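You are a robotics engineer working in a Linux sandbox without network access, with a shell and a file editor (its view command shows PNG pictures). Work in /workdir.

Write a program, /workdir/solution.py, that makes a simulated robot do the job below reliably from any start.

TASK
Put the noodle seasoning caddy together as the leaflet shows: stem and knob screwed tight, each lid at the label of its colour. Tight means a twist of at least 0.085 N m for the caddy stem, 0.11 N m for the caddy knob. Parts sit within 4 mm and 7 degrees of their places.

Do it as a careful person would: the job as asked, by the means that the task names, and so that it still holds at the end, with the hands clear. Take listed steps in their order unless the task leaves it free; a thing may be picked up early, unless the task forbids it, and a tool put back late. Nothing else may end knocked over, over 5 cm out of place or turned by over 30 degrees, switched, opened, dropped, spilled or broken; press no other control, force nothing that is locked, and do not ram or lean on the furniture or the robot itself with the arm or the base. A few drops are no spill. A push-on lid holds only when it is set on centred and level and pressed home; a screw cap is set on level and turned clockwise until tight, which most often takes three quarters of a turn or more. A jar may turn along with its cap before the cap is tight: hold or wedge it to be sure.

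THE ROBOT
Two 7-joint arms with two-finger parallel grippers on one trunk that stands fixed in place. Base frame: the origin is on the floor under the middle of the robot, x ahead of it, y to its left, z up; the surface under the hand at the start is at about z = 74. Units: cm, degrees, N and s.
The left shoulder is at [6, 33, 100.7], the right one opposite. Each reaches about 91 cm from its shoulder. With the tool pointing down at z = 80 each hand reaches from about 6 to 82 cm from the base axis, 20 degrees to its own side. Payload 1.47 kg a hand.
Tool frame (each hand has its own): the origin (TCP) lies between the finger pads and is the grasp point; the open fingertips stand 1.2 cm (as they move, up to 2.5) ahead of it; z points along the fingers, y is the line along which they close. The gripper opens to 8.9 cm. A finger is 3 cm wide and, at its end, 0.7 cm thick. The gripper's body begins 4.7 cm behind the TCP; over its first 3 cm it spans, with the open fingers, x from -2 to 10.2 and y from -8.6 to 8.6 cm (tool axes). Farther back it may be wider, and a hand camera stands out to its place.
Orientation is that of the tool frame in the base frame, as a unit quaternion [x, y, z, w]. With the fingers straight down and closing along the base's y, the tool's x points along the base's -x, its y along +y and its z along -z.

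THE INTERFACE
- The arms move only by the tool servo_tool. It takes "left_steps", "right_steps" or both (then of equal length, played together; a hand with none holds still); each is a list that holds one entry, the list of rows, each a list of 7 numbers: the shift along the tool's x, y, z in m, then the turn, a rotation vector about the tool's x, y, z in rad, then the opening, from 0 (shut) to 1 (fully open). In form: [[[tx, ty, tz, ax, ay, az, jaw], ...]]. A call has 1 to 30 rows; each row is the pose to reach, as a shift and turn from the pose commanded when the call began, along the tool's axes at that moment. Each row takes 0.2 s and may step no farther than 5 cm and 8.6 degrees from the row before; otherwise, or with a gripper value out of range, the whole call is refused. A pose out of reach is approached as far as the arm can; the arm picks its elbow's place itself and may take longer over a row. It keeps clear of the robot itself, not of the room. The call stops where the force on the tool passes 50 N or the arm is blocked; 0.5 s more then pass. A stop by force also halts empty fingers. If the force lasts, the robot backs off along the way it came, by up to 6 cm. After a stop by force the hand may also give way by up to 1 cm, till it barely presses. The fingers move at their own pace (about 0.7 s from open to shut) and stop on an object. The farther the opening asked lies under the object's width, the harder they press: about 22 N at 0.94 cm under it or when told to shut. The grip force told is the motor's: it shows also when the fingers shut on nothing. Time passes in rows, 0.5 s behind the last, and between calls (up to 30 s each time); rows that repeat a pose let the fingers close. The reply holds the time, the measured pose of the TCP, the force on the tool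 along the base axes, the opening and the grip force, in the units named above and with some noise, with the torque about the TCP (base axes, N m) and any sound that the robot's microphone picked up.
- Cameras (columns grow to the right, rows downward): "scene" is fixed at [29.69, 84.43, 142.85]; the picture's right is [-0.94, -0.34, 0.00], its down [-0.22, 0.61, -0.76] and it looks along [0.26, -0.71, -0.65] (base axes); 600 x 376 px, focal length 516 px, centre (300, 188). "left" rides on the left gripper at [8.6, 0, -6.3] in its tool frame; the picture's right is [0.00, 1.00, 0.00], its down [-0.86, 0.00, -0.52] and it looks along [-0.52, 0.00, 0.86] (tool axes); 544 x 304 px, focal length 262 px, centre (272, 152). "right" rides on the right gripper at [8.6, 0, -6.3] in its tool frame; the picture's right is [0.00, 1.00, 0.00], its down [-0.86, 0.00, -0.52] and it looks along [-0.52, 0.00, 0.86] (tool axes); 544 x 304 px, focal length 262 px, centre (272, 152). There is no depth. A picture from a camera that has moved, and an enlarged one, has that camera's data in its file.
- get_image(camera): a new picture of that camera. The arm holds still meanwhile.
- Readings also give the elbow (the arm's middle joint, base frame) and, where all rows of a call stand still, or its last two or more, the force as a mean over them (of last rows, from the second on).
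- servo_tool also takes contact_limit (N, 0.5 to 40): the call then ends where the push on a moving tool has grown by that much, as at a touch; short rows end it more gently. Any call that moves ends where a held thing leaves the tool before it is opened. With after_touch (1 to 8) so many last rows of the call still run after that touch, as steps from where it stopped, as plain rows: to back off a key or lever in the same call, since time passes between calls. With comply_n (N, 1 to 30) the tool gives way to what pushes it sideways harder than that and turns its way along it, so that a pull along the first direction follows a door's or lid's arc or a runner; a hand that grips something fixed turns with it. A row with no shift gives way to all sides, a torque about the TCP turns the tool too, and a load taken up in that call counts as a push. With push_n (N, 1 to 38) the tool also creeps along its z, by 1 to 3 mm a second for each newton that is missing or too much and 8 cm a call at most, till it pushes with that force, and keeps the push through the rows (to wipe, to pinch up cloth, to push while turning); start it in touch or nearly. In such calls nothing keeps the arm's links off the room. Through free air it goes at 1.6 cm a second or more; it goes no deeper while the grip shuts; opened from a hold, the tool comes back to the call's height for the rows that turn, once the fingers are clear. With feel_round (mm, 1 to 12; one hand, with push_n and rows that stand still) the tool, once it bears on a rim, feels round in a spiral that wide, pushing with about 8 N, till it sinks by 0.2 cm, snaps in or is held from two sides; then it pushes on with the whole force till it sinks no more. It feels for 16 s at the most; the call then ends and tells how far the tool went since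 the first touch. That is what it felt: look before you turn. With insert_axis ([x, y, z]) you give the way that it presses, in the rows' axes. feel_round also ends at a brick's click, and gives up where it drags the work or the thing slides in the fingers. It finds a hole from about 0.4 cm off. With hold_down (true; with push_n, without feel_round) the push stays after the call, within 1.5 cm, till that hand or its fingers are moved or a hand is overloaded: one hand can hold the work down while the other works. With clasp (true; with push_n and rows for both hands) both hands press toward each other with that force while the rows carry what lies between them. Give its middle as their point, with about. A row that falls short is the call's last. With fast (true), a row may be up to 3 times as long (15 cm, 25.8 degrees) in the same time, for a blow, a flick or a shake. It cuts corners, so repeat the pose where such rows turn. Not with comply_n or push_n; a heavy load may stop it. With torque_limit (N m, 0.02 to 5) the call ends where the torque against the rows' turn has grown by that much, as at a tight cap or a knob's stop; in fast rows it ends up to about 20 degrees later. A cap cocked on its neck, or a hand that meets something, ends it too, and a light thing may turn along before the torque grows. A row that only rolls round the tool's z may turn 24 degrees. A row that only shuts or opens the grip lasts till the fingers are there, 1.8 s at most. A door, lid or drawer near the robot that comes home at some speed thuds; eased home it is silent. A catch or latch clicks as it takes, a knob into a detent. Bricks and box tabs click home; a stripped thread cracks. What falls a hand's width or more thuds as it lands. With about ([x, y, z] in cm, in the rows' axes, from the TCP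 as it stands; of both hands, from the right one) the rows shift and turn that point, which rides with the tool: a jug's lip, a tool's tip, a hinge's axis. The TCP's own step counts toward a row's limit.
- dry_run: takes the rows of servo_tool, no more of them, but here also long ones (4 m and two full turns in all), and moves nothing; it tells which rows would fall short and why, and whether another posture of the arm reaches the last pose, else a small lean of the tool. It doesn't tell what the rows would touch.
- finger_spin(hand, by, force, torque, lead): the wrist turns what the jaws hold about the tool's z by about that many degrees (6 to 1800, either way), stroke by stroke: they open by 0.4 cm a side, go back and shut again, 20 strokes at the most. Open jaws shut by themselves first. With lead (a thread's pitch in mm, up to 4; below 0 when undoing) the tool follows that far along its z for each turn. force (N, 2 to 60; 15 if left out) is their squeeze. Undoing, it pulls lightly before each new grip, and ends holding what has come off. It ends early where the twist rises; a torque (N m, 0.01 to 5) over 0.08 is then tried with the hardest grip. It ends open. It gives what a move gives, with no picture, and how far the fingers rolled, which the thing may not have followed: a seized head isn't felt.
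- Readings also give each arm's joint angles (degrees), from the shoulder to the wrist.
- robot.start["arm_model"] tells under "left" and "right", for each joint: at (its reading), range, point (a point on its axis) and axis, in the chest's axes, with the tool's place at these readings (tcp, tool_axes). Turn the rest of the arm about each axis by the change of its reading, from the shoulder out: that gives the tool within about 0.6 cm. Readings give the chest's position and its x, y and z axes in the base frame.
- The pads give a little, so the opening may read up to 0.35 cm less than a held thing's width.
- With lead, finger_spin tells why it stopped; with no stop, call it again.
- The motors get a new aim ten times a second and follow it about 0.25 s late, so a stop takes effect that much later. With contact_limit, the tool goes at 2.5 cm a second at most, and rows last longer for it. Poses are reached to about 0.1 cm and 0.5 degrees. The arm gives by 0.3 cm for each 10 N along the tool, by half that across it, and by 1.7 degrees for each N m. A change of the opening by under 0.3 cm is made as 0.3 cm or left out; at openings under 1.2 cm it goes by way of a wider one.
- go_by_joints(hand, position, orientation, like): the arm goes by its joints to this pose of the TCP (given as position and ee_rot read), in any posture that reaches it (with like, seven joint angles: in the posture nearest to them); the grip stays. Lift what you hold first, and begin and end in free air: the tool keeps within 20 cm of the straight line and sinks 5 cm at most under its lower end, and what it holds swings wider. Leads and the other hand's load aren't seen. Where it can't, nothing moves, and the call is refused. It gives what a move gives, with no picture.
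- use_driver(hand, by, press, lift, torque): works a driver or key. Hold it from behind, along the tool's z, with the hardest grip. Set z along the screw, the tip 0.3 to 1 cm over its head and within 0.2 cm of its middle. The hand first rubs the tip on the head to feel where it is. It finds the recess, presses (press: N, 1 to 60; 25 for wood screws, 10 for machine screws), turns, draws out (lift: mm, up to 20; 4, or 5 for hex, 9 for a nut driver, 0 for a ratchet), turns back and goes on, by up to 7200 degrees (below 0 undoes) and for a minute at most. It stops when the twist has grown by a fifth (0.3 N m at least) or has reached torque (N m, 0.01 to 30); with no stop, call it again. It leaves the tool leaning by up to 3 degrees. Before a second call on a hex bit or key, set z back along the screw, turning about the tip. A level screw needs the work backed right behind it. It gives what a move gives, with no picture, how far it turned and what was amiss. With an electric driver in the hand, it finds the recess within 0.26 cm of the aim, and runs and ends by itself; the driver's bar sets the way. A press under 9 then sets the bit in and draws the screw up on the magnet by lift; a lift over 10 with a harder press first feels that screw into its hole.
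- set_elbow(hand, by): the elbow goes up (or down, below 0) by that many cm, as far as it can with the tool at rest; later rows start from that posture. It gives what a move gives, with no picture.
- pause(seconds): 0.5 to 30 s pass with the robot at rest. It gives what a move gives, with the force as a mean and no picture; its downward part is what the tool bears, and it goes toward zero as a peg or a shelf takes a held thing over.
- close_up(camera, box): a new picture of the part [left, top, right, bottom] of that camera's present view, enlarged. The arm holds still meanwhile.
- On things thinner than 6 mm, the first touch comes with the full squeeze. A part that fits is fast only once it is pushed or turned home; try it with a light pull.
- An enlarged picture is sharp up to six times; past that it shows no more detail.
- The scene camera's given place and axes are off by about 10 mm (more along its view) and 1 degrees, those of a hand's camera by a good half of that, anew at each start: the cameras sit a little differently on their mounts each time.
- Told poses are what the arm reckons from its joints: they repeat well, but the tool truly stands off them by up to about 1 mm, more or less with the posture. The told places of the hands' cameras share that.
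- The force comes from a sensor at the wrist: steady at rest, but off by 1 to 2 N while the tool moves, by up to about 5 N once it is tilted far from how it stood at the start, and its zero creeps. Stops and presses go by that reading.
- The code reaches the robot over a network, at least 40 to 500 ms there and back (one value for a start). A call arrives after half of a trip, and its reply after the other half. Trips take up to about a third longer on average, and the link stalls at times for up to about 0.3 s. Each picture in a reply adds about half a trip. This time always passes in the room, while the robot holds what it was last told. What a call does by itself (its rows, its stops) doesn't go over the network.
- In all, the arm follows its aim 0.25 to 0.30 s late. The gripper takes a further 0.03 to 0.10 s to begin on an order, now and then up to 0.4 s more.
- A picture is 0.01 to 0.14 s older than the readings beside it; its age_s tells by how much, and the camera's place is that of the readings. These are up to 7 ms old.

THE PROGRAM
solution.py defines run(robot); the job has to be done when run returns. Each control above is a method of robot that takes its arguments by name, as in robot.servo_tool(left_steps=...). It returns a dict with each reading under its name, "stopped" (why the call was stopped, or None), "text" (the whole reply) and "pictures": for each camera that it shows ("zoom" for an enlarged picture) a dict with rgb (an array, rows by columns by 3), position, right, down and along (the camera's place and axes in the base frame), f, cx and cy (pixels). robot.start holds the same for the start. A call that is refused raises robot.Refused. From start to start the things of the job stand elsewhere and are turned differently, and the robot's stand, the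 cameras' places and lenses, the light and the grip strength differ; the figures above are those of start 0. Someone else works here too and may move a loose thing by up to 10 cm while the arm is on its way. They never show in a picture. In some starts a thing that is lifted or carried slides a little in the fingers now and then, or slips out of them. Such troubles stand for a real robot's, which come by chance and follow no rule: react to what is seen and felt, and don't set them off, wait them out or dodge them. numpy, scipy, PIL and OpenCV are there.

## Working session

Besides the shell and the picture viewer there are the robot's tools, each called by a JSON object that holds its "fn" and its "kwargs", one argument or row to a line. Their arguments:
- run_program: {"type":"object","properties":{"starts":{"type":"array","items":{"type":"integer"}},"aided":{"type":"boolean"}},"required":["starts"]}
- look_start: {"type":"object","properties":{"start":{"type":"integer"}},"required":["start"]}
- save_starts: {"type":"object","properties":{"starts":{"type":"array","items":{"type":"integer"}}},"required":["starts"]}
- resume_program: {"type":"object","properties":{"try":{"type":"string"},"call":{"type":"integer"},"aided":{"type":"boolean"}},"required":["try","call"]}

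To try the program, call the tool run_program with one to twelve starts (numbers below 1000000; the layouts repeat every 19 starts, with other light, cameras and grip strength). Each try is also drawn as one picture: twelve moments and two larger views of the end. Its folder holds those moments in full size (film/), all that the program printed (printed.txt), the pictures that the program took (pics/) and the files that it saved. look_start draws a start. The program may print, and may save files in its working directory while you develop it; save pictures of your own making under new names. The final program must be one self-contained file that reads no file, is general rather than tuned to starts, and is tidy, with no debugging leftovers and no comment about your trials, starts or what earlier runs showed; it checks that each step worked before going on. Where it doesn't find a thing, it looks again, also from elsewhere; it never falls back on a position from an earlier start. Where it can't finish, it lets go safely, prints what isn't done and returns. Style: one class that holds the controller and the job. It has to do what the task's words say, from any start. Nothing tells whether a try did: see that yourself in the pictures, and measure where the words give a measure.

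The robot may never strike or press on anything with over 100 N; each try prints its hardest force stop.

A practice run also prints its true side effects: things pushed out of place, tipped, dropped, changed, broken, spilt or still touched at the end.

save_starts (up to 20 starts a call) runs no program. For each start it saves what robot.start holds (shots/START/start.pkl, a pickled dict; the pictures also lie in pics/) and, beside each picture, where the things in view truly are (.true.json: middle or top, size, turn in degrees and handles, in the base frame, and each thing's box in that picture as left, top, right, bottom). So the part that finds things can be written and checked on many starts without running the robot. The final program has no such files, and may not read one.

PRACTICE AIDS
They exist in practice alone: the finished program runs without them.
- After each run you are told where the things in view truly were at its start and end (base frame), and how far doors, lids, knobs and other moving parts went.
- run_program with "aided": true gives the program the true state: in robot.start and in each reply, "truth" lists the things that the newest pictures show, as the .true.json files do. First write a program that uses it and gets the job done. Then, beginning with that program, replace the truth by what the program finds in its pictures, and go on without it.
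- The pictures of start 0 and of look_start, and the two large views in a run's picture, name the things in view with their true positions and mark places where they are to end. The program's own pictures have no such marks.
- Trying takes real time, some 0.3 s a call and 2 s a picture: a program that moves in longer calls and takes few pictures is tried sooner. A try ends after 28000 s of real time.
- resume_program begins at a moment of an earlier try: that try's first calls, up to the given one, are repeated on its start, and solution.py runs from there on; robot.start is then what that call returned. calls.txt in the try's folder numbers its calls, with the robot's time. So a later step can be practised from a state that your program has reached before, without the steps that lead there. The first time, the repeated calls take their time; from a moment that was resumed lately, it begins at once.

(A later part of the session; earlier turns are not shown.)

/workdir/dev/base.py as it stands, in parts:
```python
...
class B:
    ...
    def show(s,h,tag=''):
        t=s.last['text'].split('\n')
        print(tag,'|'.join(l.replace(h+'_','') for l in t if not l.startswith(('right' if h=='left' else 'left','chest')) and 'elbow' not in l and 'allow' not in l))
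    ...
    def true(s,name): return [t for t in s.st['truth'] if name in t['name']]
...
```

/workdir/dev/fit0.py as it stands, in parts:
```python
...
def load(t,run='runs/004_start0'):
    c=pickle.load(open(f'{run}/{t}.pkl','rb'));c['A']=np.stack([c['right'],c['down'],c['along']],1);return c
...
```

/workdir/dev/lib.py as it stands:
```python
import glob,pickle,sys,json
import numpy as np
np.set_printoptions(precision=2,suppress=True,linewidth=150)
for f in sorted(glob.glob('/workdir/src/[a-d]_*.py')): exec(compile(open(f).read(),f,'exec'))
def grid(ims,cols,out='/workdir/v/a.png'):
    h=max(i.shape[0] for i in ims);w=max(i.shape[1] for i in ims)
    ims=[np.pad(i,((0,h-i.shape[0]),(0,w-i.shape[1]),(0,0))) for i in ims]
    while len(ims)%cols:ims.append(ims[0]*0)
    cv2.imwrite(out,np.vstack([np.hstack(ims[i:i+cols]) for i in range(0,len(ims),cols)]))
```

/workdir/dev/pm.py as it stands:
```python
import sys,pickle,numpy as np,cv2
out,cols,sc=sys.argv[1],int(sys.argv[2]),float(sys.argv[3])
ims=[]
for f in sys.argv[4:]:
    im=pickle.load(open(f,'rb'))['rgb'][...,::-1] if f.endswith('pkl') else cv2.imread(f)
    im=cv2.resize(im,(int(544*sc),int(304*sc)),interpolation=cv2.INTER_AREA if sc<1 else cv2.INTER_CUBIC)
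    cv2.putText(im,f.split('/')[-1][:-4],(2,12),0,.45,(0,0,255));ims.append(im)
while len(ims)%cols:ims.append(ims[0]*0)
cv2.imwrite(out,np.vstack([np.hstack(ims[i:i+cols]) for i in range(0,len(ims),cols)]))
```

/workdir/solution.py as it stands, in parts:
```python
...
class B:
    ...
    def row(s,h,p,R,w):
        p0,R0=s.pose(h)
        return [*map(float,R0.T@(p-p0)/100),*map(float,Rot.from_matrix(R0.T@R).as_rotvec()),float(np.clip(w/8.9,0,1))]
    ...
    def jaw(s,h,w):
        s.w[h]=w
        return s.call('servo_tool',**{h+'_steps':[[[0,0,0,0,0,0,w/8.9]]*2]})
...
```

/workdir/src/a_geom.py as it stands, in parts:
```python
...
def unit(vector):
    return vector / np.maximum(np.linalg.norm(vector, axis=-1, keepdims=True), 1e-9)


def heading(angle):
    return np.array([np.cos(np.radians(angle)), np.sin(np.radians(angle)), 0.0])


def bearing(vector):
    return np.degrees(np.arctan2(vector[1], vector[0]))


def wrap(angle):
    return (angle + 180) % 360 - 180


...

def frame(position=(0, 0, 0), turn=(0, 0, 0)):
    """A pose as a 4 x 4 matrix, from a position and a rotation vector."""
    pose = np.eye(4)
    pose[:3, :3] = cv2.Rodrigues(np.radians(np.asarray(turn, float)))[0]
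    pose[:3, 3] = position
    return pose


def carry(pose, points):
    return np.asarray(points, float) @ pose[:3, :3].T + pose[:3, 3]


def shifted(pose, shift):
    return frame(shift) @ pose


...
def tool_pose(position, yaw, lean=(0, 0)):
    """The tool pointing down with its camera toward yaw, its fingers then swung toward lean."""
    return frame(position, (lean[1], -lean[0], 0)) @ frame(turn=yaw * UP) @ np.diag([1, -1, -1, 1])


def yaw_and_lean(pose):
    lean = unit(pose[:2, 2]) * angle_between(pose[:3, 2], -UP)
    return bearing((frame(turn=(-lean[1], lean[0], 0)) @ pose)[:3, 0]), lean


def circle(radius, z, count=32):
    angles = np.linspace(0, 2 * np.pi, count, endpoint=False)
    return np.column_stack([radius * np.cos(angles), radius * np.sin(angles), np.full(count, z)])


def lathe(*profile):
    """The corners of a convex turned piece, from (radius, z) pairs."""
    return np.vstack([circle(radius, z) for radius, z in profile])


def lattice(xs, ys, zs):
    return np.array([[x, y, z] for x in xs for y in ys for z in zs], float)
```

View /workdir/v/a.png

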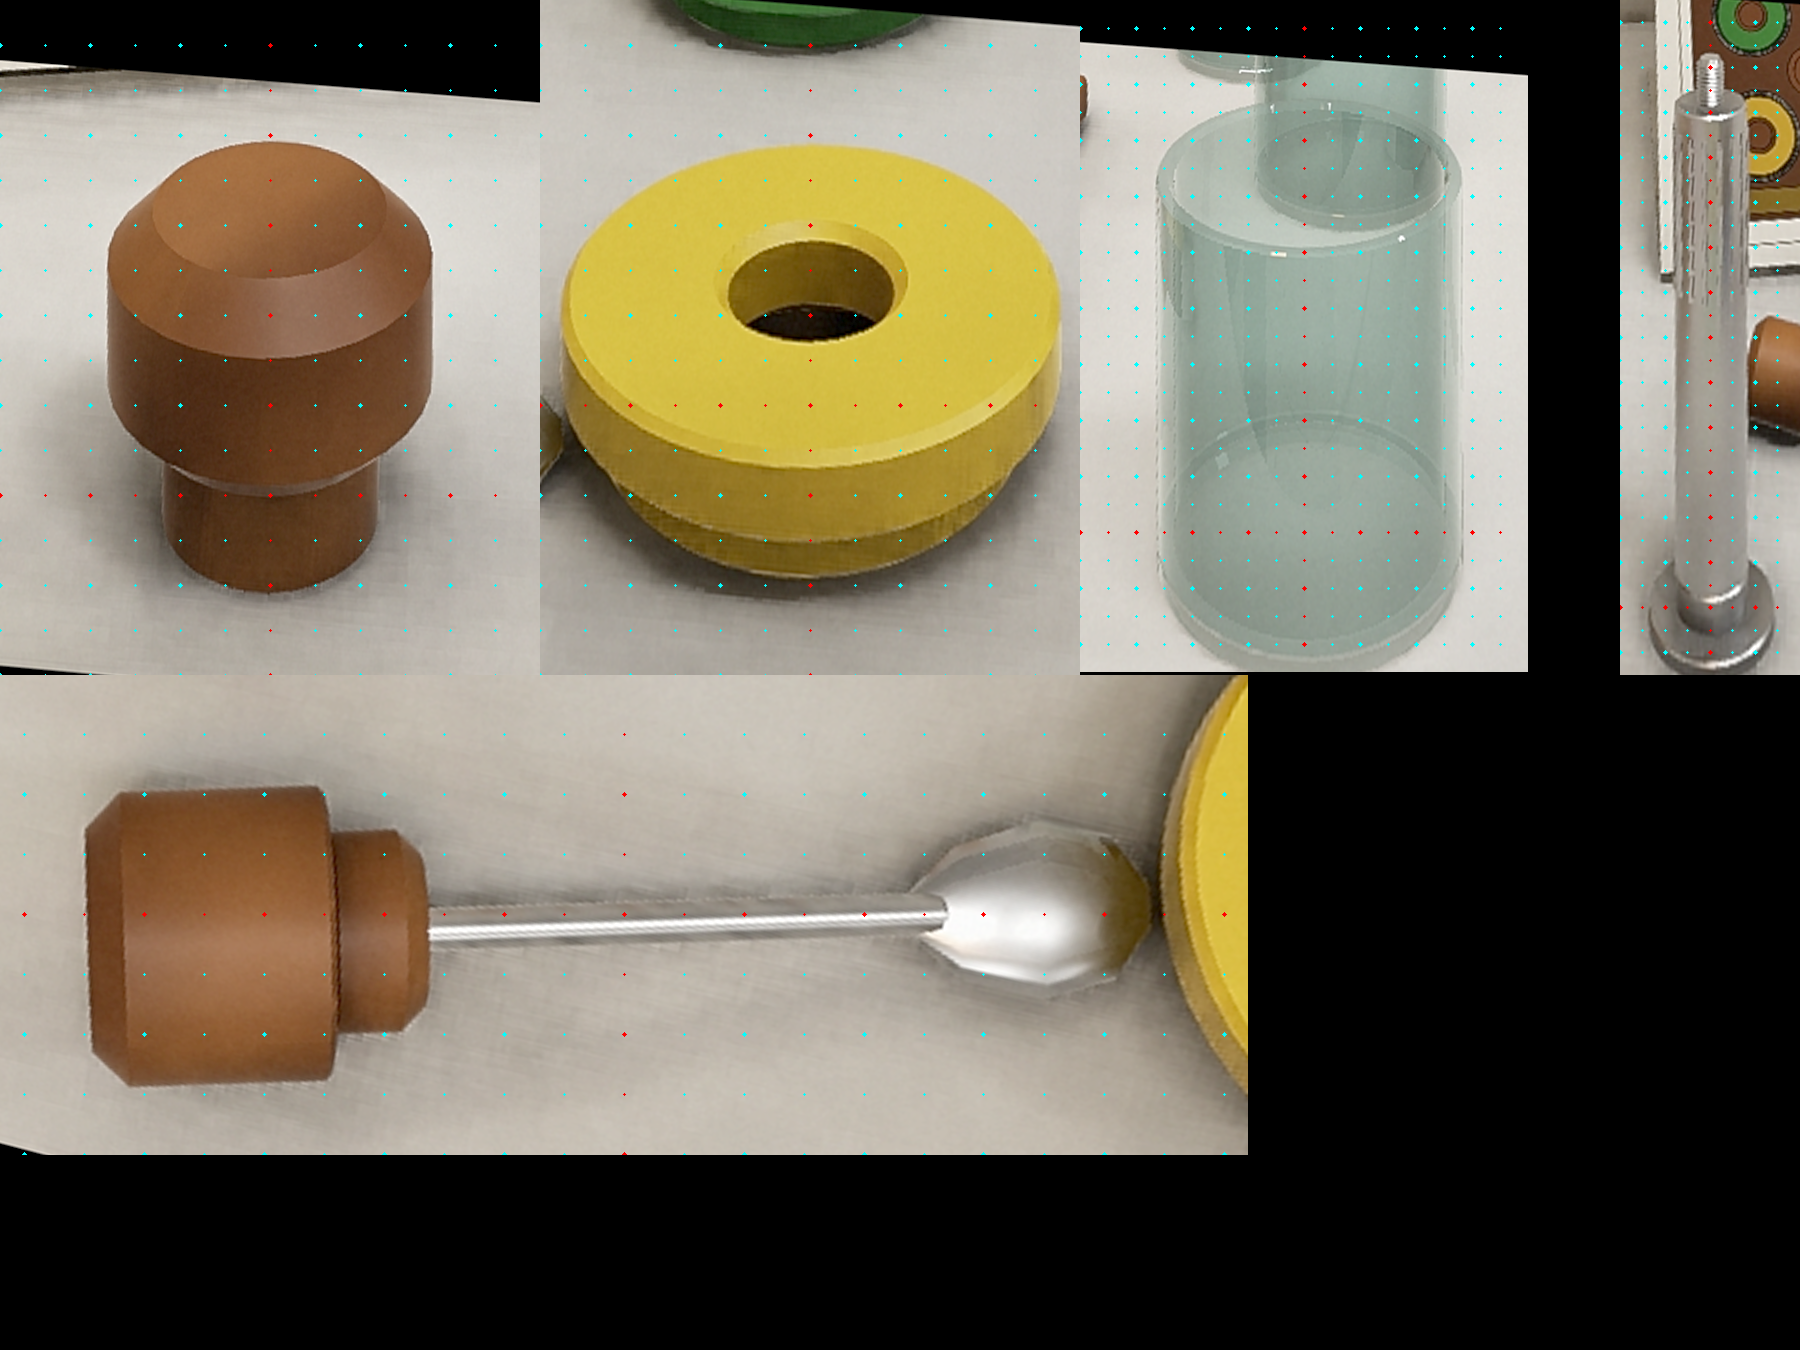

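```bash
cd /workdir; cat > src/b_shapes.py <<'E'
# ---------------------------------------------------------------- the parts

PAINTS = ("red", "yellow", "green", "blue")
TRAY_TOP, RING_TOP, STUD_TOP = 1.6, 3.0, 2.6
STEM_SHOULDER, POT_HEIGHT, LID_PLUG, LID_HEIGHT = 11.5, 6.8, 0.7, 1.6
SPOON_LENGTH, SPOON_SLOPE = 6.9, 9.0
RINGS = lattice((-4.3, 4.3), (-4.3, 4.3), [TRAY_TOP])
LABELS = lattice((-4.3, 4.3), (-8.5, 8.5), [TRAY_TOP])
LEAFLET_SLOPE = 50.0


def shape(solids, marks=()):
    """Convex solids and flat outlines with their colours. An outline has its colour on its left."""
    return SimpleNamespace(solids=solids, marks=marks)


def lid_shape(paint):
    return shape([(paint, lathe((2.15, 0), (2.35, 0.2), (2.35, LID_PLUG))),
                  (paint, lathe((2.75, LID_PLUG), (2.75, 1.5), (2.65, LID_HEIGHT)))],
                 [("hole", circle(0.93, 1.45))])


SHAPES = {
    "tray": shape([("wood", lattice((-8.9, 8.9), (-9.7, 9.7), (0.1, TRAY_TOP - 0.1)))],
                  [("shine", circle(3.1, RING_TOP - TRAY_TOP) + ring) for ring in RINGS]
                  + [("shine", circle(2.82, RING_TOP - TRAY_TOP - 0.15)[::-1] + ring) for ring in RINGS]),
    "block": shape([("wood", lattice((-9, 9), (-3, 3), (0, 7.8)))]),
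    "stem": shape([("metal", lathe((1.4, 0), (1.4, 0.35))),
                   ("metal", lathe((0.8, 0.35), (0.8, STEM_SHOULDER))),
                   ("metal", lathe((0.28, STEM_SHOULDER), (0.28, 12.4)))]),
    "knob": shape([("wood", lathe((1.2, 0), (1.2, 1.0))),
                   ("wood", lathe((1.2, 1.0), (1.8, 1.5), (1.8, 2.9), (1.3, 3.4)))]),
    "pot": shape([("glass", lathe((2.7, 0), (2.7, POT_HEIGHT)))],
                 [("glass", circle(2.45, POT_HEIGHT)[::-1])]),
    "spoon": shape([("wood", lathe((1.25, 0), (1.25, 1.7), (0.95, 2.0))),
                    ("wood", lathe((0.6, -0.8), (0.85, -0.55), (0.85, 0))),
                    ("metal", lathe((0.16, -5.1), (0.16, -0.8))),
                    ("metal", lathe((0.05, -SPOON_LENGTH), (0.45, -6.6), (0.65, -5.9), (0.45, -5.2)))]),
    **{paint: lid_shape(paint) for paint in PAINTS},
}


def resting_pose(kind, x, y, yaw):
    """How a thing rests on the table. A spoon lies with its bowl toward yaw."""
    if kind == "spoon":
        return frame((x, y, TABLE + 1.24), yaw * UP) @ frame(turn=(0, SPOON_SLOPE - 90, 0))
    return frame((x, y, TABLE), yaw * UP)


E
cat > src/c_vision.py <<'E'
# ---------------------------------------------------------------- seeing

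HUES = {"red": (-2, 11), "wood": (24, 13), "yellow": (50, 10), "green": (125, 40), "blue": (215, 25)}


def ramp(value, low, high):
    return np.clip((value - low) / (high - low), 0, 1)


def likeness(colour, rgb):
    """How much each pixel looks like the colour, from 0 to 1. The bare table reads (1, 1, 1)."""
    hue, _, most = cv2.split(cv2.cvtColor(rgb, cv2.COLOR_RGB2HSV))
    least = rgb.min(axis=-1)
    saturation = (most - least) / (most + 0.06)
    if colour == "glass":
        red, green, blue = cv2.split(rgb)
        tint = np.minimum(green - red, 1.5 * (blue - red)) / (green + 0.2)
        return ramp(tint, 0.015, 0.07) * ramp(saturation, 0.5, 0.35)
    if colour in ("metal", "shine"):
        return ramp(saturation, 0.45, 0.25) * ramp(least, 0.15, 0.4)
    if colour == "hole":
        return ramp(most, 0.9, 0.3)
    middle, spread = HUES[colour]
    return ramp(abs(wrap(hue - middle)), spread + 3, spread - 3) * ramp(saturation, 0.25, 0.45)


def table_colour(rgb):
    """The commonest bright and pale colour in a picture."""
    pixels = rgb[::4, ::4].reshape(-1, 3).astype(float)
    pale = np.ptp(pixels, axis=1) < 0.4 * pixels.max(axis=1)
    return np.median(pixels[pale & (pixels[:, 1] > np.median(pixels[:, 1]))], axis=0)


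def make_view(picture, white, mount, blockers):
    """A picture with its colour cast taken out. blockers are the solids of the hand that it may show."""
    told = frame(picture["position"])
    told[:3, :3] = np.column_stack([picture["right"], picture["down"], picture["along"]])
    return SimpleNamespace(rgb=(picture["rgb"] / white).astype(np.float32), told=told, pose=told @ mount,
                           f=picture["f"], centre=np.array([picture["cx"], picture["cy"]]) - 0.5,
                           size=np.array(picture["rgb"].shape[1::-1]), blockers=blockers)


def project(view, points, camera=None):
    camera = view.pose if camera is None else camera
    local = (points - camera[:3, 3]) @ camera[:3, :3]
    return view.centre + view.f * local[..., :2] / np.maximum(local[..., 2:], 0.5)


def pixels_per_cm(view, point):
    return view.f / max((point - view.pose[:3, 3]) @ view.pose[:3, 2], 0.5)


def in_picture(view, pixels, margin=0):
    return ((pixels >= margin) & (pixels <= view.size - 1 - margin)).all(axis=-1)


def cover(view, solids, margin=0):
    """The mask of what these solids take up in a view, grown by so many pixels."""
    mask = np.zeros(view.size[::-1], np.uint8)
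    for solid in solids:
        hull = cv2.convexHull(np.round(project(view, solid).clip(-2e4, 2e4)).astype(np.int32))
        cv2.fillConvexPoly(mask, hull, 1)
        if margin:
            cv2.polylines(mask, [hull], True, 1, int(2 * margin + 1))
    return mask > 0


def solids_of(kind, pose):
    return [carry(pose, solid) for _, solid in SHAPES[kind].solids]


def outline(view, kind, pose, hidden):
    """Points of a thing that should show as edges: places in its frame, picture normals, colours."""
    form = SHAPES[kind]
    spacing = max(2.5, 0.15 * pixels_per_cm(view, pose[:3, 3]))
    flat = [project(view, solid).astype(np.float32) for solid in solids_of(kind, pose)]
    orders = [cv2.convexHull(pixels, clockwise=True, returnPoints=False)[:, 0] for pixels in flat]
    loops = [(colour, solid[order]) for (colour, solid), order in zip(form.solids, orders)]
    found = []
    for index, (colour, loop) in enumerate(loops + list(form.marks)):
        loop = np.vstack([loop, loop[:1]])
        steps = np.diff(project(view, carry(pose, loop)), axis=0)
        run = np.r_[0, np.cumsum(np.linalg.norm(steps, axis=1))]
        stations = np.linspace(0, run[-1], int(np.clip(run[-1] / spacing, 8, 160)), endpoint=False)
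        points = np.column_stack([np.interp(stations, run, column) for column in loop.T])
        sides = np.minimum(np.searchsorted(run, stations, "right") - 1, len(steps) - 1)
        normals = unit(steps[sides] @ [[0, 1], [-1, 0]])
        pixels = project(view, carry(pose, points))
        keep = in_picture(view, pixels, 2)
        keep[keep] = ~hidden[tuple(np.round(pixels[keep]).astype(int).T[::-1])]
        for other, order in enumerate(orders):
            if other != index < len(loops):
                keep[keep] = [cv2.pointPolygonTest(flat[other][order], tuple(pixel), True) < -0.5
                              for pixel in pixels[keep] + normals[keep]]
        if keep.any():
            found.append((points[keep], normals[keep], colour))
    return found


def edge_strength(view, pixels, normals, colour, reach):
    """For each pixel, how much of an edge of that colour lies at each half pixel along its normal."""
    offsets = np.arange(-2 * reach - 5, 2 * reach + 6) / 2
    places = (pixels[:, None] + offsets[:, None] * normals[:, None]).astype(np.float32)
    side = (0.7 * normals @ [[0, 1], [-1, 0]]).astype(np.float32)[:, None]
    rgb = sum(cv2.remap(view.rgb, places + k * side, None, cv2.INTER_LINEAR, borderMode=cv2.BORDER_REPLICATE)
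              for k in (-1, 0, 1)) / 3
    change = rgb[:, 6:-4] - rgb[:, 4:-6]
    alike = likeness(colour, rgb)
    inner, outer = np.maximum(alike[:, :-10], alike[:, 2:-8]), np.minimum(alike[:, 10:], alike[:, 8:-2])
    if colour == "metal":
        return np.abs(change).max(axis=2) * (0.3 + 0.7 * inner)
    if colour == "shine":
        return np.maximum(-change.min(axis=2), 0) * (0.15 + 0.85 * inner * (1 - outer))
    if colour == "hole":
        return np.maximum(change.max(axis=2), 0)
    if colour == "glass":
        return np.maximum(change[..., 0] - 0.6 * change[..., 1], 0) * 4 * (0.15 + 0.85 * inner)
    return np.abs(change).max(axis=2) * (0.1 + 0.9 * inner * (1 - outer))


def fit(views, kind, pose, freedoms, hiders=()):
    """Moves a thing until its outline lies on the edges in the views.

    freedoms holds one row for each way it may move: the likely shift and turn (base axes, about
    its origin). Gives the pose, the share of the outline that found an edge, and the matches.
    """
    freedoms = np.asarray(freedoms, float)

    def placed(amounts):
        motion = amounts @ freedoms
        result = frame(turn=motion[3:]) @ pose
        result[:3, 3] = pose[:3, 3] + motion[:3]
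        return result

    views = [view for view in views if in_picture(view, project(view, pose[:3, 3]), -60)]
    masks = [cover(view, [*view.blockers, *hiders], 1 + view.f / 150) for view in views]
    amounts, support, matches = np.zeros(len(freedoms)), 0.0, []
    trials = np.random.default_rng(0).normal(size=(1200, len(freedoms))).clip(-2.5, 2.5)
    for doubt in (1.0, 0.35, 0.1, 0.0, 0.0):
        here, nudged = placed(amounts), [placed(amounts + 0.01 * way) for way in np.eye(len(freedoms))]
        groups = []
        for view, mask in zip(views, masks):
            for points, normals, colour in outline(view, kind, here, mask):
                pixels = project(view, carry(here, points))
                slopes = np.column_stack([((project(view, carry(other, points)) - pixels) * normals).sum(axis=1)
                                          for other in nudged]) / 0.01
                groups.append((view, points, normals, colour, pixels, slopes))
        if sum(len(group[1]) for group in groups) < 12:
            return SimpleNamespace(pose=pose, support=0.0, matches=[])
        slopes = np.vstack([group[5] for group in groups])
        typical = np.percentile(np.linalg.norm(slopes, axis=1), 80)
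        reach = int(min(2.5 * doubt * typical, 70)) + 3
        strength = np.vstack([edge_strength(view, pixels, normals, colour, reach)
                              for view, _, normals, colour, pixels, _ in groups]).astype(np.float32)
        rows = np.arange(len(strength))
        if doubt:
            votes = cv2.GaussianBlur(strength / (strength + 0.08), (0, 1), max(1.0, 0.5 * doubt * typical))
            votes[:, [0, -1]] = np.median(votes)
            every = rows[::1 + len(rows) // 600]
            columns = np.round(2 * (doubt * trials @ slopes[every].T + reach)).astype(int).clip(0, 4 * reach)
            scores = votes[every, columns].mean(axis=1) * (1 - 0.01 * ((amounts + doubt * trials) ** 2).mean(axis=1))
            amounts = amounts + doubt * trials[np.argsort(scores)[-5:]].mean(axis=0)
            continue
        peak = 1 + (strength * np.hanning(4 * reach + 9)[4:-4])[:, 1:-1].argmax(axis=1)
        before, top, after = (strength[rows, peak + k] for k in (-1, 0, 1))
        offsets = (peak + ((after - before) / (2 * np.maximum(2 * top - before - after, 1e-4))).clip(-1, 1)) / 2 - reach
        weights = top / (top + 0.05)
        step = least_squares(lambda s: np.r_[weights * (slopes @ s - offsets), 0.5 * (amounts + s)],
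                             0 * amounts, loss="cauchy", f_scale=0.6).x
        amounts = amounts + step
        good = (np.abs(slopes @ step - offsets) < 1.5) & (top > 0.025)
        support, matches, first = good.mean(), [], 0
        for view, points, normals, _, pixels, _ in groups:
            span = slice(first, first + len(points))
            first += len(points)
            seen = pixels + offsets[span, None] * normals
            matches.append((view, points[good[span]], normals[good[span]], seen[good[span]]))
    return SimpleNamespace(pose=placed(amounts), support=support, matches=matches)


def on_table(shift, turn=0.0):
    """The freedoms of a thing that may slide and turn on the table."""
    return np.diag([shift, shift, 0, 0, 0, turn])[[0, 1, 5] if turn else [0, 1]]


def anyhow(shift, turn):
    return np.diag([shift] * 3 + [turn] * 3)


E
cat >> dev/lib.py <<'E'
def draw(view,items,scale=1,im=None):
    if im is None: im=(np.clip(view.rgb*.75,0,1)[...,::-1]*255).astype(np.uint8).copy()
    im=cv2.resize(im,None,fx=scale,fy=scale,interpolation=cv2.INTER_CUBIC)
    for kind,pose in items:
        for p,n,c in outline(view,kind,pose,cover(view,view.blockers)):
            for u in (project(view,carry(pose,p))+.5)*scale-.5: cv2.circle(im,tuple(np.round(u*8).astype(int)),5,(255,0,255),-1,cv2.LINE_AA,3)
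    return im
E
cat > dev/t1.py <<'E'
import sys,time;sys.path.insert(0,'dev')
from lib import *
L=lambda t,r='004':pickle.load(open(f'runs/{r}_start0/{t}.pkl','rb'))
white=table_colour(L('tray1')['rgb']);print(white)
for t in('tray0','tray3','tray5','held0','held2'):
    c=L(t);s=c['state'];T=frame(s['left_position']);T[:3,:3]=Rotation.from_quat(s['left_ee_rot']).as_matrix()
    v=make_view(c,white,np.eye(4),[]);K=np.linalg.inv(T)@v.told;print(K[:3,3],K[:3,2].round(4).tolist())
V=[make_view(L(f'trayz{k}'),white,np.eye(4),[]) for k in range(8)]
P=resting_pose('tray',52.8,23.7,-165);M=[]
for v in V:
    t=time.time();f=fit([v],'tray',P,on_table(1,2));f=fit([v],'tray',f.pose,anyhow(.4,1));print(f.support,f.pose[:3,3],time.time()-t);M+=f.matches
def res(x,free):
    m=frame(x[:3],x[3:6]);P=resting_pose('tray',*x[6:9]);P[2,3]+=x[9]*free[0];o=[]
    for v,p,n,s in M:
        u=project(v,carry(P,p),v.told@m);u=v.centre+(u-v.centre)*(1+x[10]*free[1]);o.append(((u-s)*n).sum(1))
    return np.concatenate(o)
for free in((1,1),(1,0),(0,1),(0,0)):
    r=least_squares(res,[0]*6+[52.8,23.7,-165,0,0],args=(free,),loss='cauchy',f_scale=.5);print(r.x.round(3).tolist(),r.cost,r.fun.std())
i=0
for v,p,n,s in M[:18]: print(len(p),r.fun[i:i+len(p)].mean().round(2),end='; ');i+=len(p)
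m=frame(r.x[:3],r.x[3:6]);np.save('dev/m1.npy',m);ims=[]
for tag,kind,xyz,fr in(('stem','stem',(68.3,7.3,0),on_table(.5)),('knob','knob',(71.6,33.6,0),on_table(.5)),('pot','pot',(42.4,40.8,0),on_table(.5)),('lid','yellow',(45.2,4.9,0),on_table(.5)),('spoon','spoon',(44,-4.6,84),on_table(.5,5))):
    W=[make_view(L(f'{tag}z{k}'),white,m,[]) for k in range(2)]
    for w in([W[0]],[W[1]],W):
        f=fit(w,kind,resting_pose(kind,*xyz),fr);print('\n',tag,f.pose[:3,3],round(f.support,2),end='')
    ims+=[draw(w,[(kind,f.pose)]) for w in W]
grid(ims+[draw(make_view(L('trayz1'),white,m,[]),[('tray',resting_pose('tray',*r.x[6:9]))])],3)
E
python3 dev/t1.py
```

```text
[192. 185. 171.]
[ 8.61  0.01 -6.17] [-0.5176, 0.0013, 0.8556]
[ 8.59 -0.01 -6.15] [-0.5172, 0.0002, 0.856]
[ 8.67 -0.06 -6.16] [-0.516, 0.0011, 0.8566]
[ 8.6   0.01 -6.15] [-0.5175, 0.0004, 0.8556]
[ 8.63  0.01 -6.14] [-0.5172, 0.0012, 0.856]
0.9969879518072289 [52.77 23.31 74.2 ] 0.1923825740814209
0.9878172588832488 [53.21 23.49 74.21] 0.1676011085510254
0.9714285714285714 [53.17 24.13 74.27] 0.1692054271697998
0.9928057553956835 [52.55 24.22 74.21] 0.17232084274291992
0.9877675840978594 [52.24 23.63 74.17] 0.1754906177520752
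0.9692796610169492 [52.16 23.79 73.97] 0.16840624809265137
0.986444212721585 [52.93 24.43 74.01] 0.16197919845581055
0.9936170212765958 [53.09 23.61 74.31] 0.15127038955688477
[0.383, -0.269, 0.21, -0.264, -0.006, 0.964, 52.783, 23.776, -164.805, -0.261, 0.008] 586.3765250073336 0.5857067055856282
[0.375, -0.29, 0.433, -0.308, 0.014, 0.935, 52.783, 23.775, -164.769, -0.256, 0.0] 591.5416106887416 0.5907464325377586
[0.313, -0.178, 0.085, -0.343, 0.205, 0.712, 52.764, 23.784, -164.513, 0.341, 0.005] 869.4800537019466 0.8076002251861945
[0.318, -0.191, 0.232, -0.369, 0.195, 0.714, 52.764, 23.784, -164.517, 0.0, 0.0] 871.5166690524177 0.806865734484279
146 -0.16; 100 -0.07; 97 -0.05; 125 0.32; 122 0.22; 91 -0.09; 88 -0.11; 113 -0.04; 111 -0.29; 131 -0.4; 88 -0.09; 114 0.05; 107 0.15; 132 0.45; 86 -0.12; 101 -0.1; 97 0.14; 117 0.09; 
 stem [68.16  7.35 74.  ] 0.89
 stem [68.17  7.32 74.  ] 0.92
 stem [68.17  7.34 74.  ] 0.86
 knob [71.56 33.65 74.  ] 0.79
 knob [71.6  33.52 74.  ] 0.93
 knob [71.6  33.52 74.  ] 0.53
 pot [42.08 40.91 74.  ] 0.63
 pot [42.39 40.8  74.  ] 0.68
 pot [42.39 40.8  74.  ] 0.49
 lid [45.1   4.95 74.  ] 0.79
 lid [45.2   4.85 74.  ] 0.97
 lid [45.2   4.85 74.  ] 0.67
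 spoon [43.86 -4.53 75.24] 0.76
 spoon [44.02 -4.67 75.24] 0.81
 spoon [44.   -4.66 75.24] 0.58
```

View /workdir/v/a.png

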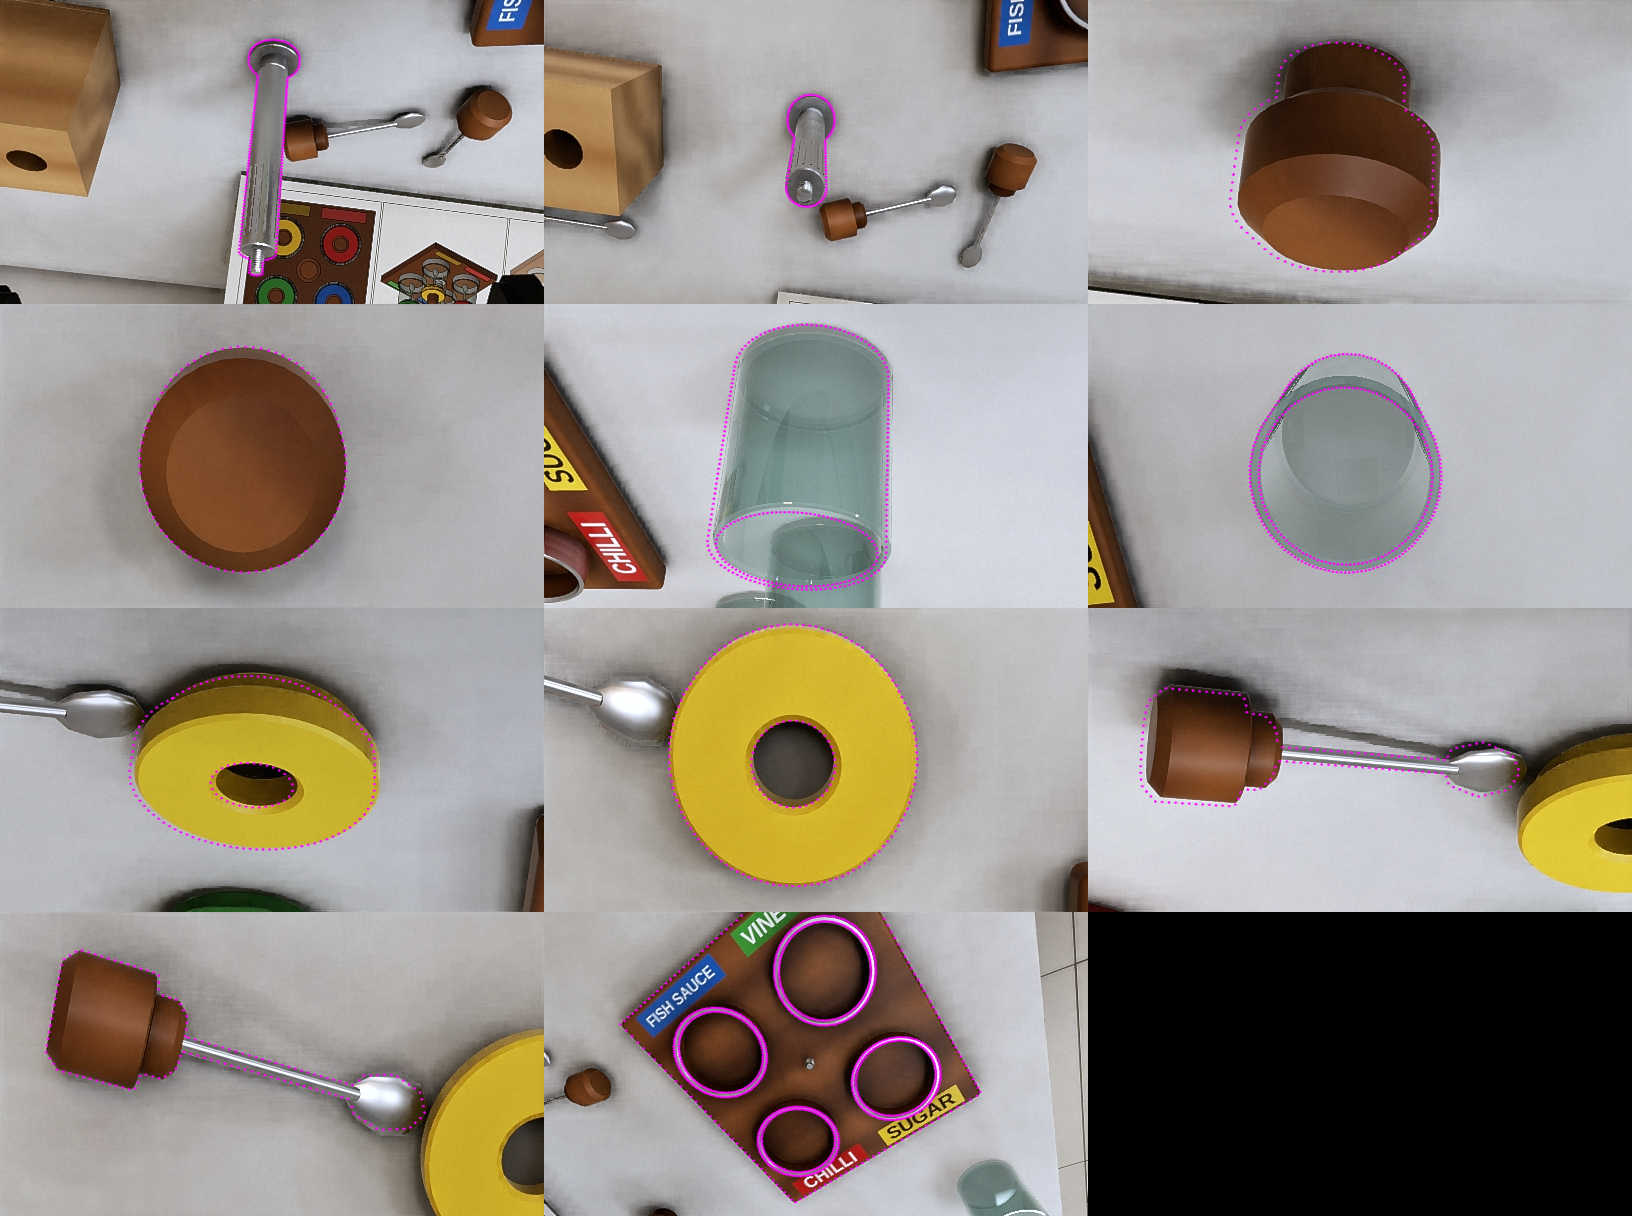

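```bash
cd /workdir; python3 dev/pm.py v/a.png 3 1 runs/005_start0/k0.pkl runs/005_start0/k1.pkl runs/007_start0/p0.pkl runs/007_start0/p1.pkl runs/007_start0/l0.pkl runs/007_start0/l1.pkl; python3 -c "
import json
for s in (6,18):
    for c in ('scene','left','right'):
        print([t for t in json.load(open(f'shots/{s}/pics/000_{c}.true.json'))['things'] if t['name']=='leaflet'])
import pickle
m=pickle.load(open('shots/0/start.pkl','rb'))['arm_model']['left'];import numpy as np
P=np.array(m['point']);print(np.linalg.norm(np.diff(np.vstack([P,m['tcp']]),axis=0),axis=1),np.linalg.norm(P[3]-P[0]))"
```

```text
[{'name': 'leaflet', 'centre': [93.6, 11.5, 87.3], 'size': [42.0, 19.3, 26.5], 'yaw': -82.0, 'tilt': 0, 'foot_top_z': [74.0, 100.5], 'box': [88, 57, 252, 234]}]
[{'name': 'leaflet', 'centre': [93.6, 11.5, 87.3], 'size': [42.0, 19.3, 26.5], 'yaw': -82.0, 'tilt': 0, 'foot_top_z': [74.0, 100.5], 'box': [73, 214, 363, 304]}]
[{'name': 'leaflet', 'centre': [93.6, 11.5, 87.3], 'size': [42.0, 19.3, 26.5], 'yaw': -82.0, 'tilt': 0, 'foot_top_z': [74.0, 100.5], 'box': [303, 245, 515, 304]}]
[{'name': 'leaflet', 'centre': [87.9, 4.6, 87.3], 'size': [42.0, 19.3, 26.5], 'yaw': -80.0, 'tilt': 0, 'foot_top_z': [74.0, 100.5], 'box': [102, 0, 272, 200]}]
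[{'name': 'leaflet', 'centre': [87.9, 4.6, 87.3], 'size': [42.0, 19.3, 26.5], 'yaw': -80.0, 'tilt': 0, 'foot_top_z': [74.0, 100.5], 'box': [163, 247, 383, 304]}]
[{'name': 'leaflet', 'centre': [87.9, 4.6, 87.3], 'size': [42.0, 19.3, 26.5], 'yaw': -80.0, 'tilt': 0, 'foot_top_z': [74.0, 100.5], 'box': [305, 234, 529, 304]}]
[ 0.         29.29932081  5.25476926 35.10996582  0.         12.31771083
 14.98005674] 29.7662627818811
```

View /workdir/v/a.png

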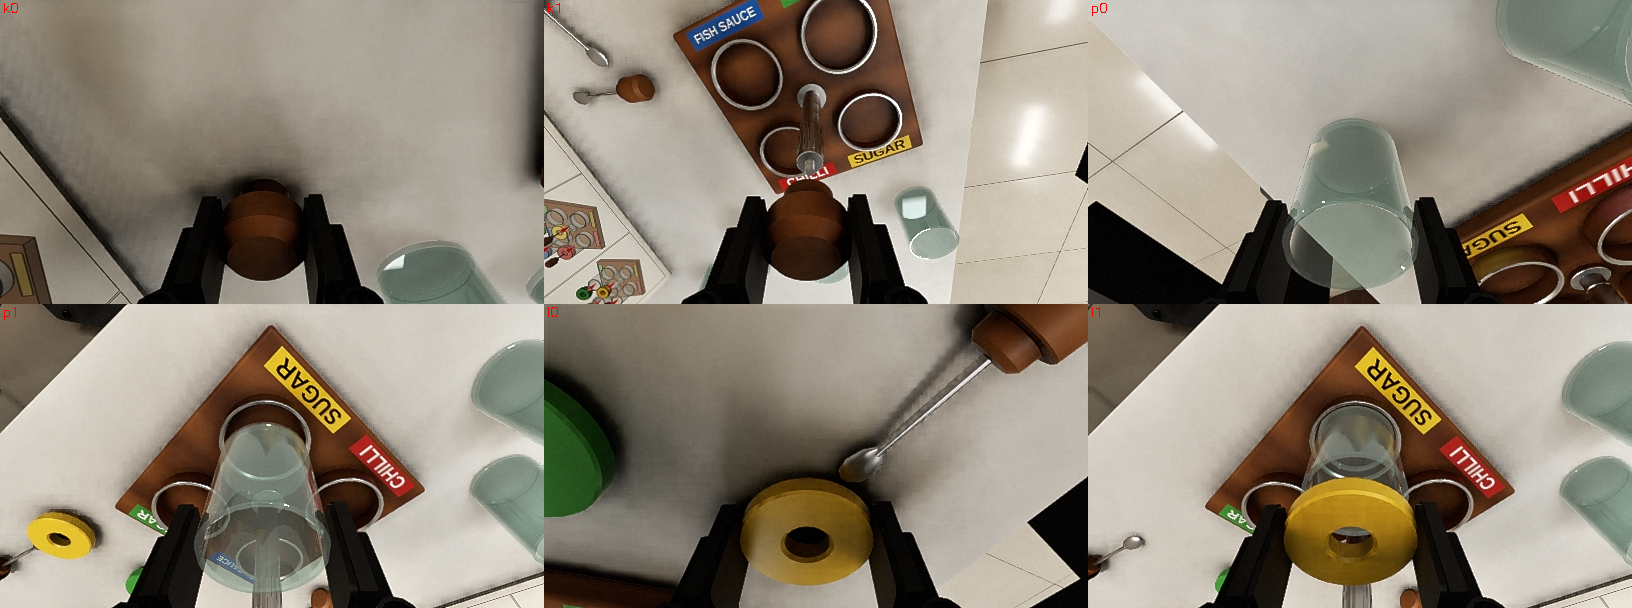

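```bash
cd /workdir; cat > src/d_hand.py <<'E'
# ---------------------------------------------------------------- the hand and the room it needs

HANDS = ("left", "right")
SHOULDER = {"left": np.array([6, 33, 100.7]), "right": np.array([6, -33, 100.7])}
ARM_LENGTH, WRIST_BEHIND, WRIST_ASIDE = 64.9, 24.7, 7.6
CAMERA = np.array([8.6, 0, -6.3])
OPEN = 8.9


def fingertip(opening):
    """How far the fingertips stand ahead of the TCP: they swing on links as they close."""
    return np.sqrt(5.5 ** 2 - (opening / 2 - 0.9) ** 2) - 2.95


def finger_solids(opening):
    pad, tip = opening / 2, fingertip(opening)
    knee_y, knee_z = (np.interp(opening, (0, 3.3, 6.2, OPEN), ends)
                      for ends in ((5.2, 6.7, 7.9, 8.7), (-3.7, -4.4, -5.5, -6.8)))
    link = [(pad + 1.4, tip - 4.2), (knee_y, knee_z), (pad + 0.3, tip - 6.5), (5.2, knee_z - 2.6)]
    finger = [lattice((-1.65, 1.65), (pad, pad + 0.7), (tip - 4.05, tip)),
              lattice((-1.1, 1.1), (pad + 0.7, pad + 1.45), (tip - 4.2, tip - 0.9)),
              lattice((-1.45, 1.45), (pad, pad + 1.6), (-4.7, tip - 3.8)),
              np.array([(x, y, z) for x in (-0.8, 0.8) for y, z in link])]
    return finger + [solid * (1, -1, 1) for solid in finger]


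def skin(corners, spacing):
    """Points all over the faces of a solid with eight corners, which come in a lattice's order."""
    block = np.reshape(corners, (2, 2, 2, 3))
    counts = [2 + int(np.linalg.norm(np.diff(block, axis=axis), axis=-1).max() / spacing) for axis in range(3)]
    shares = [np.linspace((1, 0), (0, 1), count) for count in counts]
    outer = np.ones(counts, bool)
    outer[1:-1, 1:-1, 1:-1] = False
    return np.einsum("ai,bj,ck,ijkx->abcx", *shares, block)[outer]


BODY = np.vstack([
    skin([(x, y, z) for x0, x1 in ((-3.8, -2.1), (3.8, 2.8)) for y in (-5.2, 5.2)
          for x, z in ((x0, -15.5), (x1, -4.7))], 1.3),
    skin(lattice((-5.8, -3.3), (-1.75, 1.75), (-12.1, -8.1)), 1.2),
    skin([(x, y, z) for y in (-1.6, 1.6) for x, z in ((7.4, -7.9), (9.7, -6.3), (9.1, -9.9), (11.3, -8.6))], 1.2),
    np.linspace((3.7, 0, -11.5), (8, 0, -8.6), 6),
    *(circle(5, z, 16) for z in range(-30, -15, 2))])


def hand_points(opening):
    return np.vstack([BODY] + [skin(solid, 0.9) for solid in finger_solids(opening)])


def spare_reach(hand, pose):
    """How much farther the arm could stretch with the tool at this pose."""
    wrist = (SHOULDER[hand] - carry(pose, (0, 0, -WRIST_BEHIND))) @ pose[:3, :3]
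    return ARM_LENGTH - np.hypot(np.hypot(wrist[0], wrist[1]) - WRIST_ASIDE, wrist[2])


def within_reach(hand, pose, spare=1.0):
    """The pose, drawn level toward the shoulder as far as that is needed to reach it."""
    for _ in range(100):
        if spare_reach(hand, pose) >= spare:
            break
        pose = shifted(pose, 0.3 * unit((SHOULDER[hand] - carry(pose, (0, 0, -WRIST_BEHIND))) * (1, 1, 0)))
    return pose


def wrist_roll(hand, pose):
    """The camera's direction, counted from straight away from the shoulder. The joint ends near 180."""
    return wrap(yaw_and_lean(pose)[0] - bearing(pose[:3, 3] - SHOULDER[hand]))


def viewpoint(target, yaw, lean, distance, off_axis=22.0):
    """The tool pose from which its camera sees the target that far off, above the fingers."""
    pose = tool_pose((0, 0, 0), yaw, lean)
    ray = np.array([-np.sin(np.radians(off_axis)), 0, np.cos(np.radians(off_axis))])
    return shifted(pose, target - carry(pose, CAMERA + distance * ray))


E
cat > src/e_robot.py <<'E'
# ---------------------------------------------------------------- the job

class CaddyBuilder:
    """The controller and the job."""

    def __init__(self, robot):
        self.robot = robot
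        self.readings = dict(robot.start)
        self.jaw = dict.fromkeys(HANDS, OPEN)
        self.mount = {hand: np.eye(4) for hand in HANDS}
        self.white = {hand: table_colour(robot.start["pictures"][hand]["rgb"]) for hand in HANDS}

    # ---- controls

    def call(self, control, **arguments):
        reply = getattr(self.robot, control)(**arguments)
        self.readings.update(reply)
        return reply

    def tool(self, hand):
        pose = frame(self.readings[hand + "_position"])
        pose[:3, :3] = Rotation.from_quat(self.readings[hand + "_ee_rot"]).as_matrix()
        return pose

    def rows(self, hand, poses):
        inverse = np.linalg.inv(self.tool(hand))
        steps = [inverse @ pose for pose in poses]
        rows = [[*step[:3, 3] / 100, *Rotation.from_matrix(step[:3, :3]).as_rotvec(), self.jaw[hand] / OPEN]
                for step in steps]
        return {hand + "_steps": [np.array(rows).tolist()]}

    def stations(self, hand, goals):
        """The tool's pose and the goals as rows of x, y, z, yaw and lean, the yaw unwound for the wrist."""
        sense = np.sign(self.robot.start["arm_model"][hand]["axis"][6][2])
        roll = sense * self.readings[hand + "_joint angles"][6]
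        rows = []
        for pose in [self.tool(hand), *goals]:
            yaw, lean = yaw_and_lean(pose)
            outward, wanted = bearing(pose[:3, 3] - SHOULDER[hand]), wrist_roll(hand, pose)
            stays = not rows or abs(wrap(wanted - roll)) < 15
            roll = roll + wrap(wanted - roll) if stays else wanted
            rows.append([*pose[:3, 3], outward + roll, *lean])
        return np.array(rows)

    def follow(self, hand, stations, stride=4.5, **limits):
        """Plays a path of stations, starting and ending gently. Gives the reason if it is stopped."""
        steps = np.diff(stations, axis=0)
        turning = abs(steps[:, 3]) + np.linalg.norm(steps[:, 4:], axis=1)
        run = np.r_[0, np.cumsum(np.maximum(np.linalg.norm(steps[:, :3], axis=1) / stride, turning / 8) + 1e-6)]
        calls = int(run[-1] / 23) + 1
        share = np.linspace(0, 1, int(1.25 * run[-1] / calls) + 3)[1:]
        share -= 0.2 * np.sin(2 * np.pi * share) / (2 * np.pi)
        for index in range(calls):
            rows = np.column_stack([np.interp((index + share) * run[-1] / calls, run, column) for column in stations.T])
            poses = [tool_pose(row[:3], row[3], row[4:]) for row in rows]
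            stopped = self.call("servo_tool", **self.rows(hand, poses), **limits)["stopped"]
            if stopped:
                return stopped
        return None

    def move(self, hand, *goals, stride=4.5):
        stopped = self.follow(hand, self.stations(hand, goals), stride)
        if stopped:
            raise RuntimeError(f"the {hand} hand was stopped: {stopped}")

    def set_jaw(self, hand, opening):
        self.jaw[hand] = float(np.clip(opening, 0, OPEN))
        self.call("servo_tool", **self.rows(hand, [self.tool(hand)] * 2))
        return self.readings[hand + "_opening"]

    def look(self, hand, at=None, radius=None):
        """A picture from the hand's camera, enlarged round a point if one is given."""
        tool = self.tool(hand)
        blockers = [carry(tool, solid) for solid in finger_solids(self.readings[hand + "_opening"])]
        if at is None:
            picture = self.call("get_image", camera=hand)["pictures"][hand]
        else:
            wide = self.robot.start["pictures"][hand]
            x, y, z = carry(np.linalg.inv(tool @ frame(CAMERA, (0, -31.2, 0)) @ frame(turn=90 * UP)), at)
            size = np.array(wide["rgb"].shape[1::-1])
            half = size / 2 * np.clip(2 * radius * wide["f"] / z / size[1], 1 / 6, 1)
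            middle = np.clip(wide["f"] * np.array([x, y]) / z + (wide["cx"], wide["cy"]), half, size - half)
            box = np.r_[middle - half, middle + half].round().astype(int).tolist()
            picture = self.call("close_up", camera=hand, box=box)["pictures"]["zoom"]
        return make_view(picture, self.white[hand], self.mount[hand], blockers)

E
cat > dev/e5.py <<'E'
import pickle
def run(robot):
    b=CaddyBuilder(robot);D=[];truth={}
    def note():
        for t in b.readings.get('truth',[]): truth[t['name'],tuple(t['centre'])]=t
    def snap(h,tag,at=None,r=None):
        v=b.look(h,at,r);note();D.append(dict(tag=tag,hand=h,rgb=np.round(v.rgb*b.white[h]).astype(np.uint8),told=v.told,f=v.f,centre=v.centre,blockers=v.blockers,tool=b.tool(h),q=b.readings[h+'_joint angles']))
    def go(h,p):
        b.move(h,p);e=np.linalg.inv(p)@b.tool(h)
        if np.linalg.norm(e[:3,3])>.3 or e[0,0]<.999:print('short',h,p[:3,3].round(),e[:3,3].round(1),b.readings[h+'_joint angles'])
    note();tray=np.array([t for t in robot.start['truth'] if 'tray' in t['name']][0]['centre'])
    b.call('close_up',camera='scene',box=[0,0,600,376])
    for h,s in(('right',-1),('left',1)):
        b.move(h,shifted(b.tool(h),(112-b.tool(h)[2,3])*UP));go(h,tool_pose((35,45*s,112),s*-60 if s>0 else 60))
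    for h,s,ys in(('left',1,(50,25)),('right',-1,(-24,0))):
        for x,y in((44,ys[0]),(70,ys[0]),(70,ys[1]),(44,ys[1])):
            yaw=bearing(np.array([x,y,0])-SHOULDER[h])
            go(h,within_reach(h,viewpoint(np.array([x,y,74]),yaw,20*heading(yaw)[:2],44,20)));snap(h,'survey')
        out=bearing(tray-SHOULDER[h]);need=0 if h=='left' else np.clip((gap(tray,SHOULDER[h])-52)*1.2,0,35)
        for roll,dist,lean,way in((-150,34,0,0),(-90,28,25,-90),(-30,38,0,0),(20,28,25,0),(90,34,25,90),(150,28,0,0),(90,30,15,-90)):
            L=lean*heading(out+way)*(1 if h=='left' else .6)+need*heading(out)
            go(h,within_reach(h,viewpoint(tray,out+roll,L[:2],dist)));snap(h,'cal',tray,10.5)
        go(h,tool_pose((35,45*s,112),s*-60))
    pickle.dump((D,list(truth.values())),open('data.pkl','wb'))
E
cat src/[a-e]_*.py dev/e5.py > solution.py
```

```text
(no output)
```

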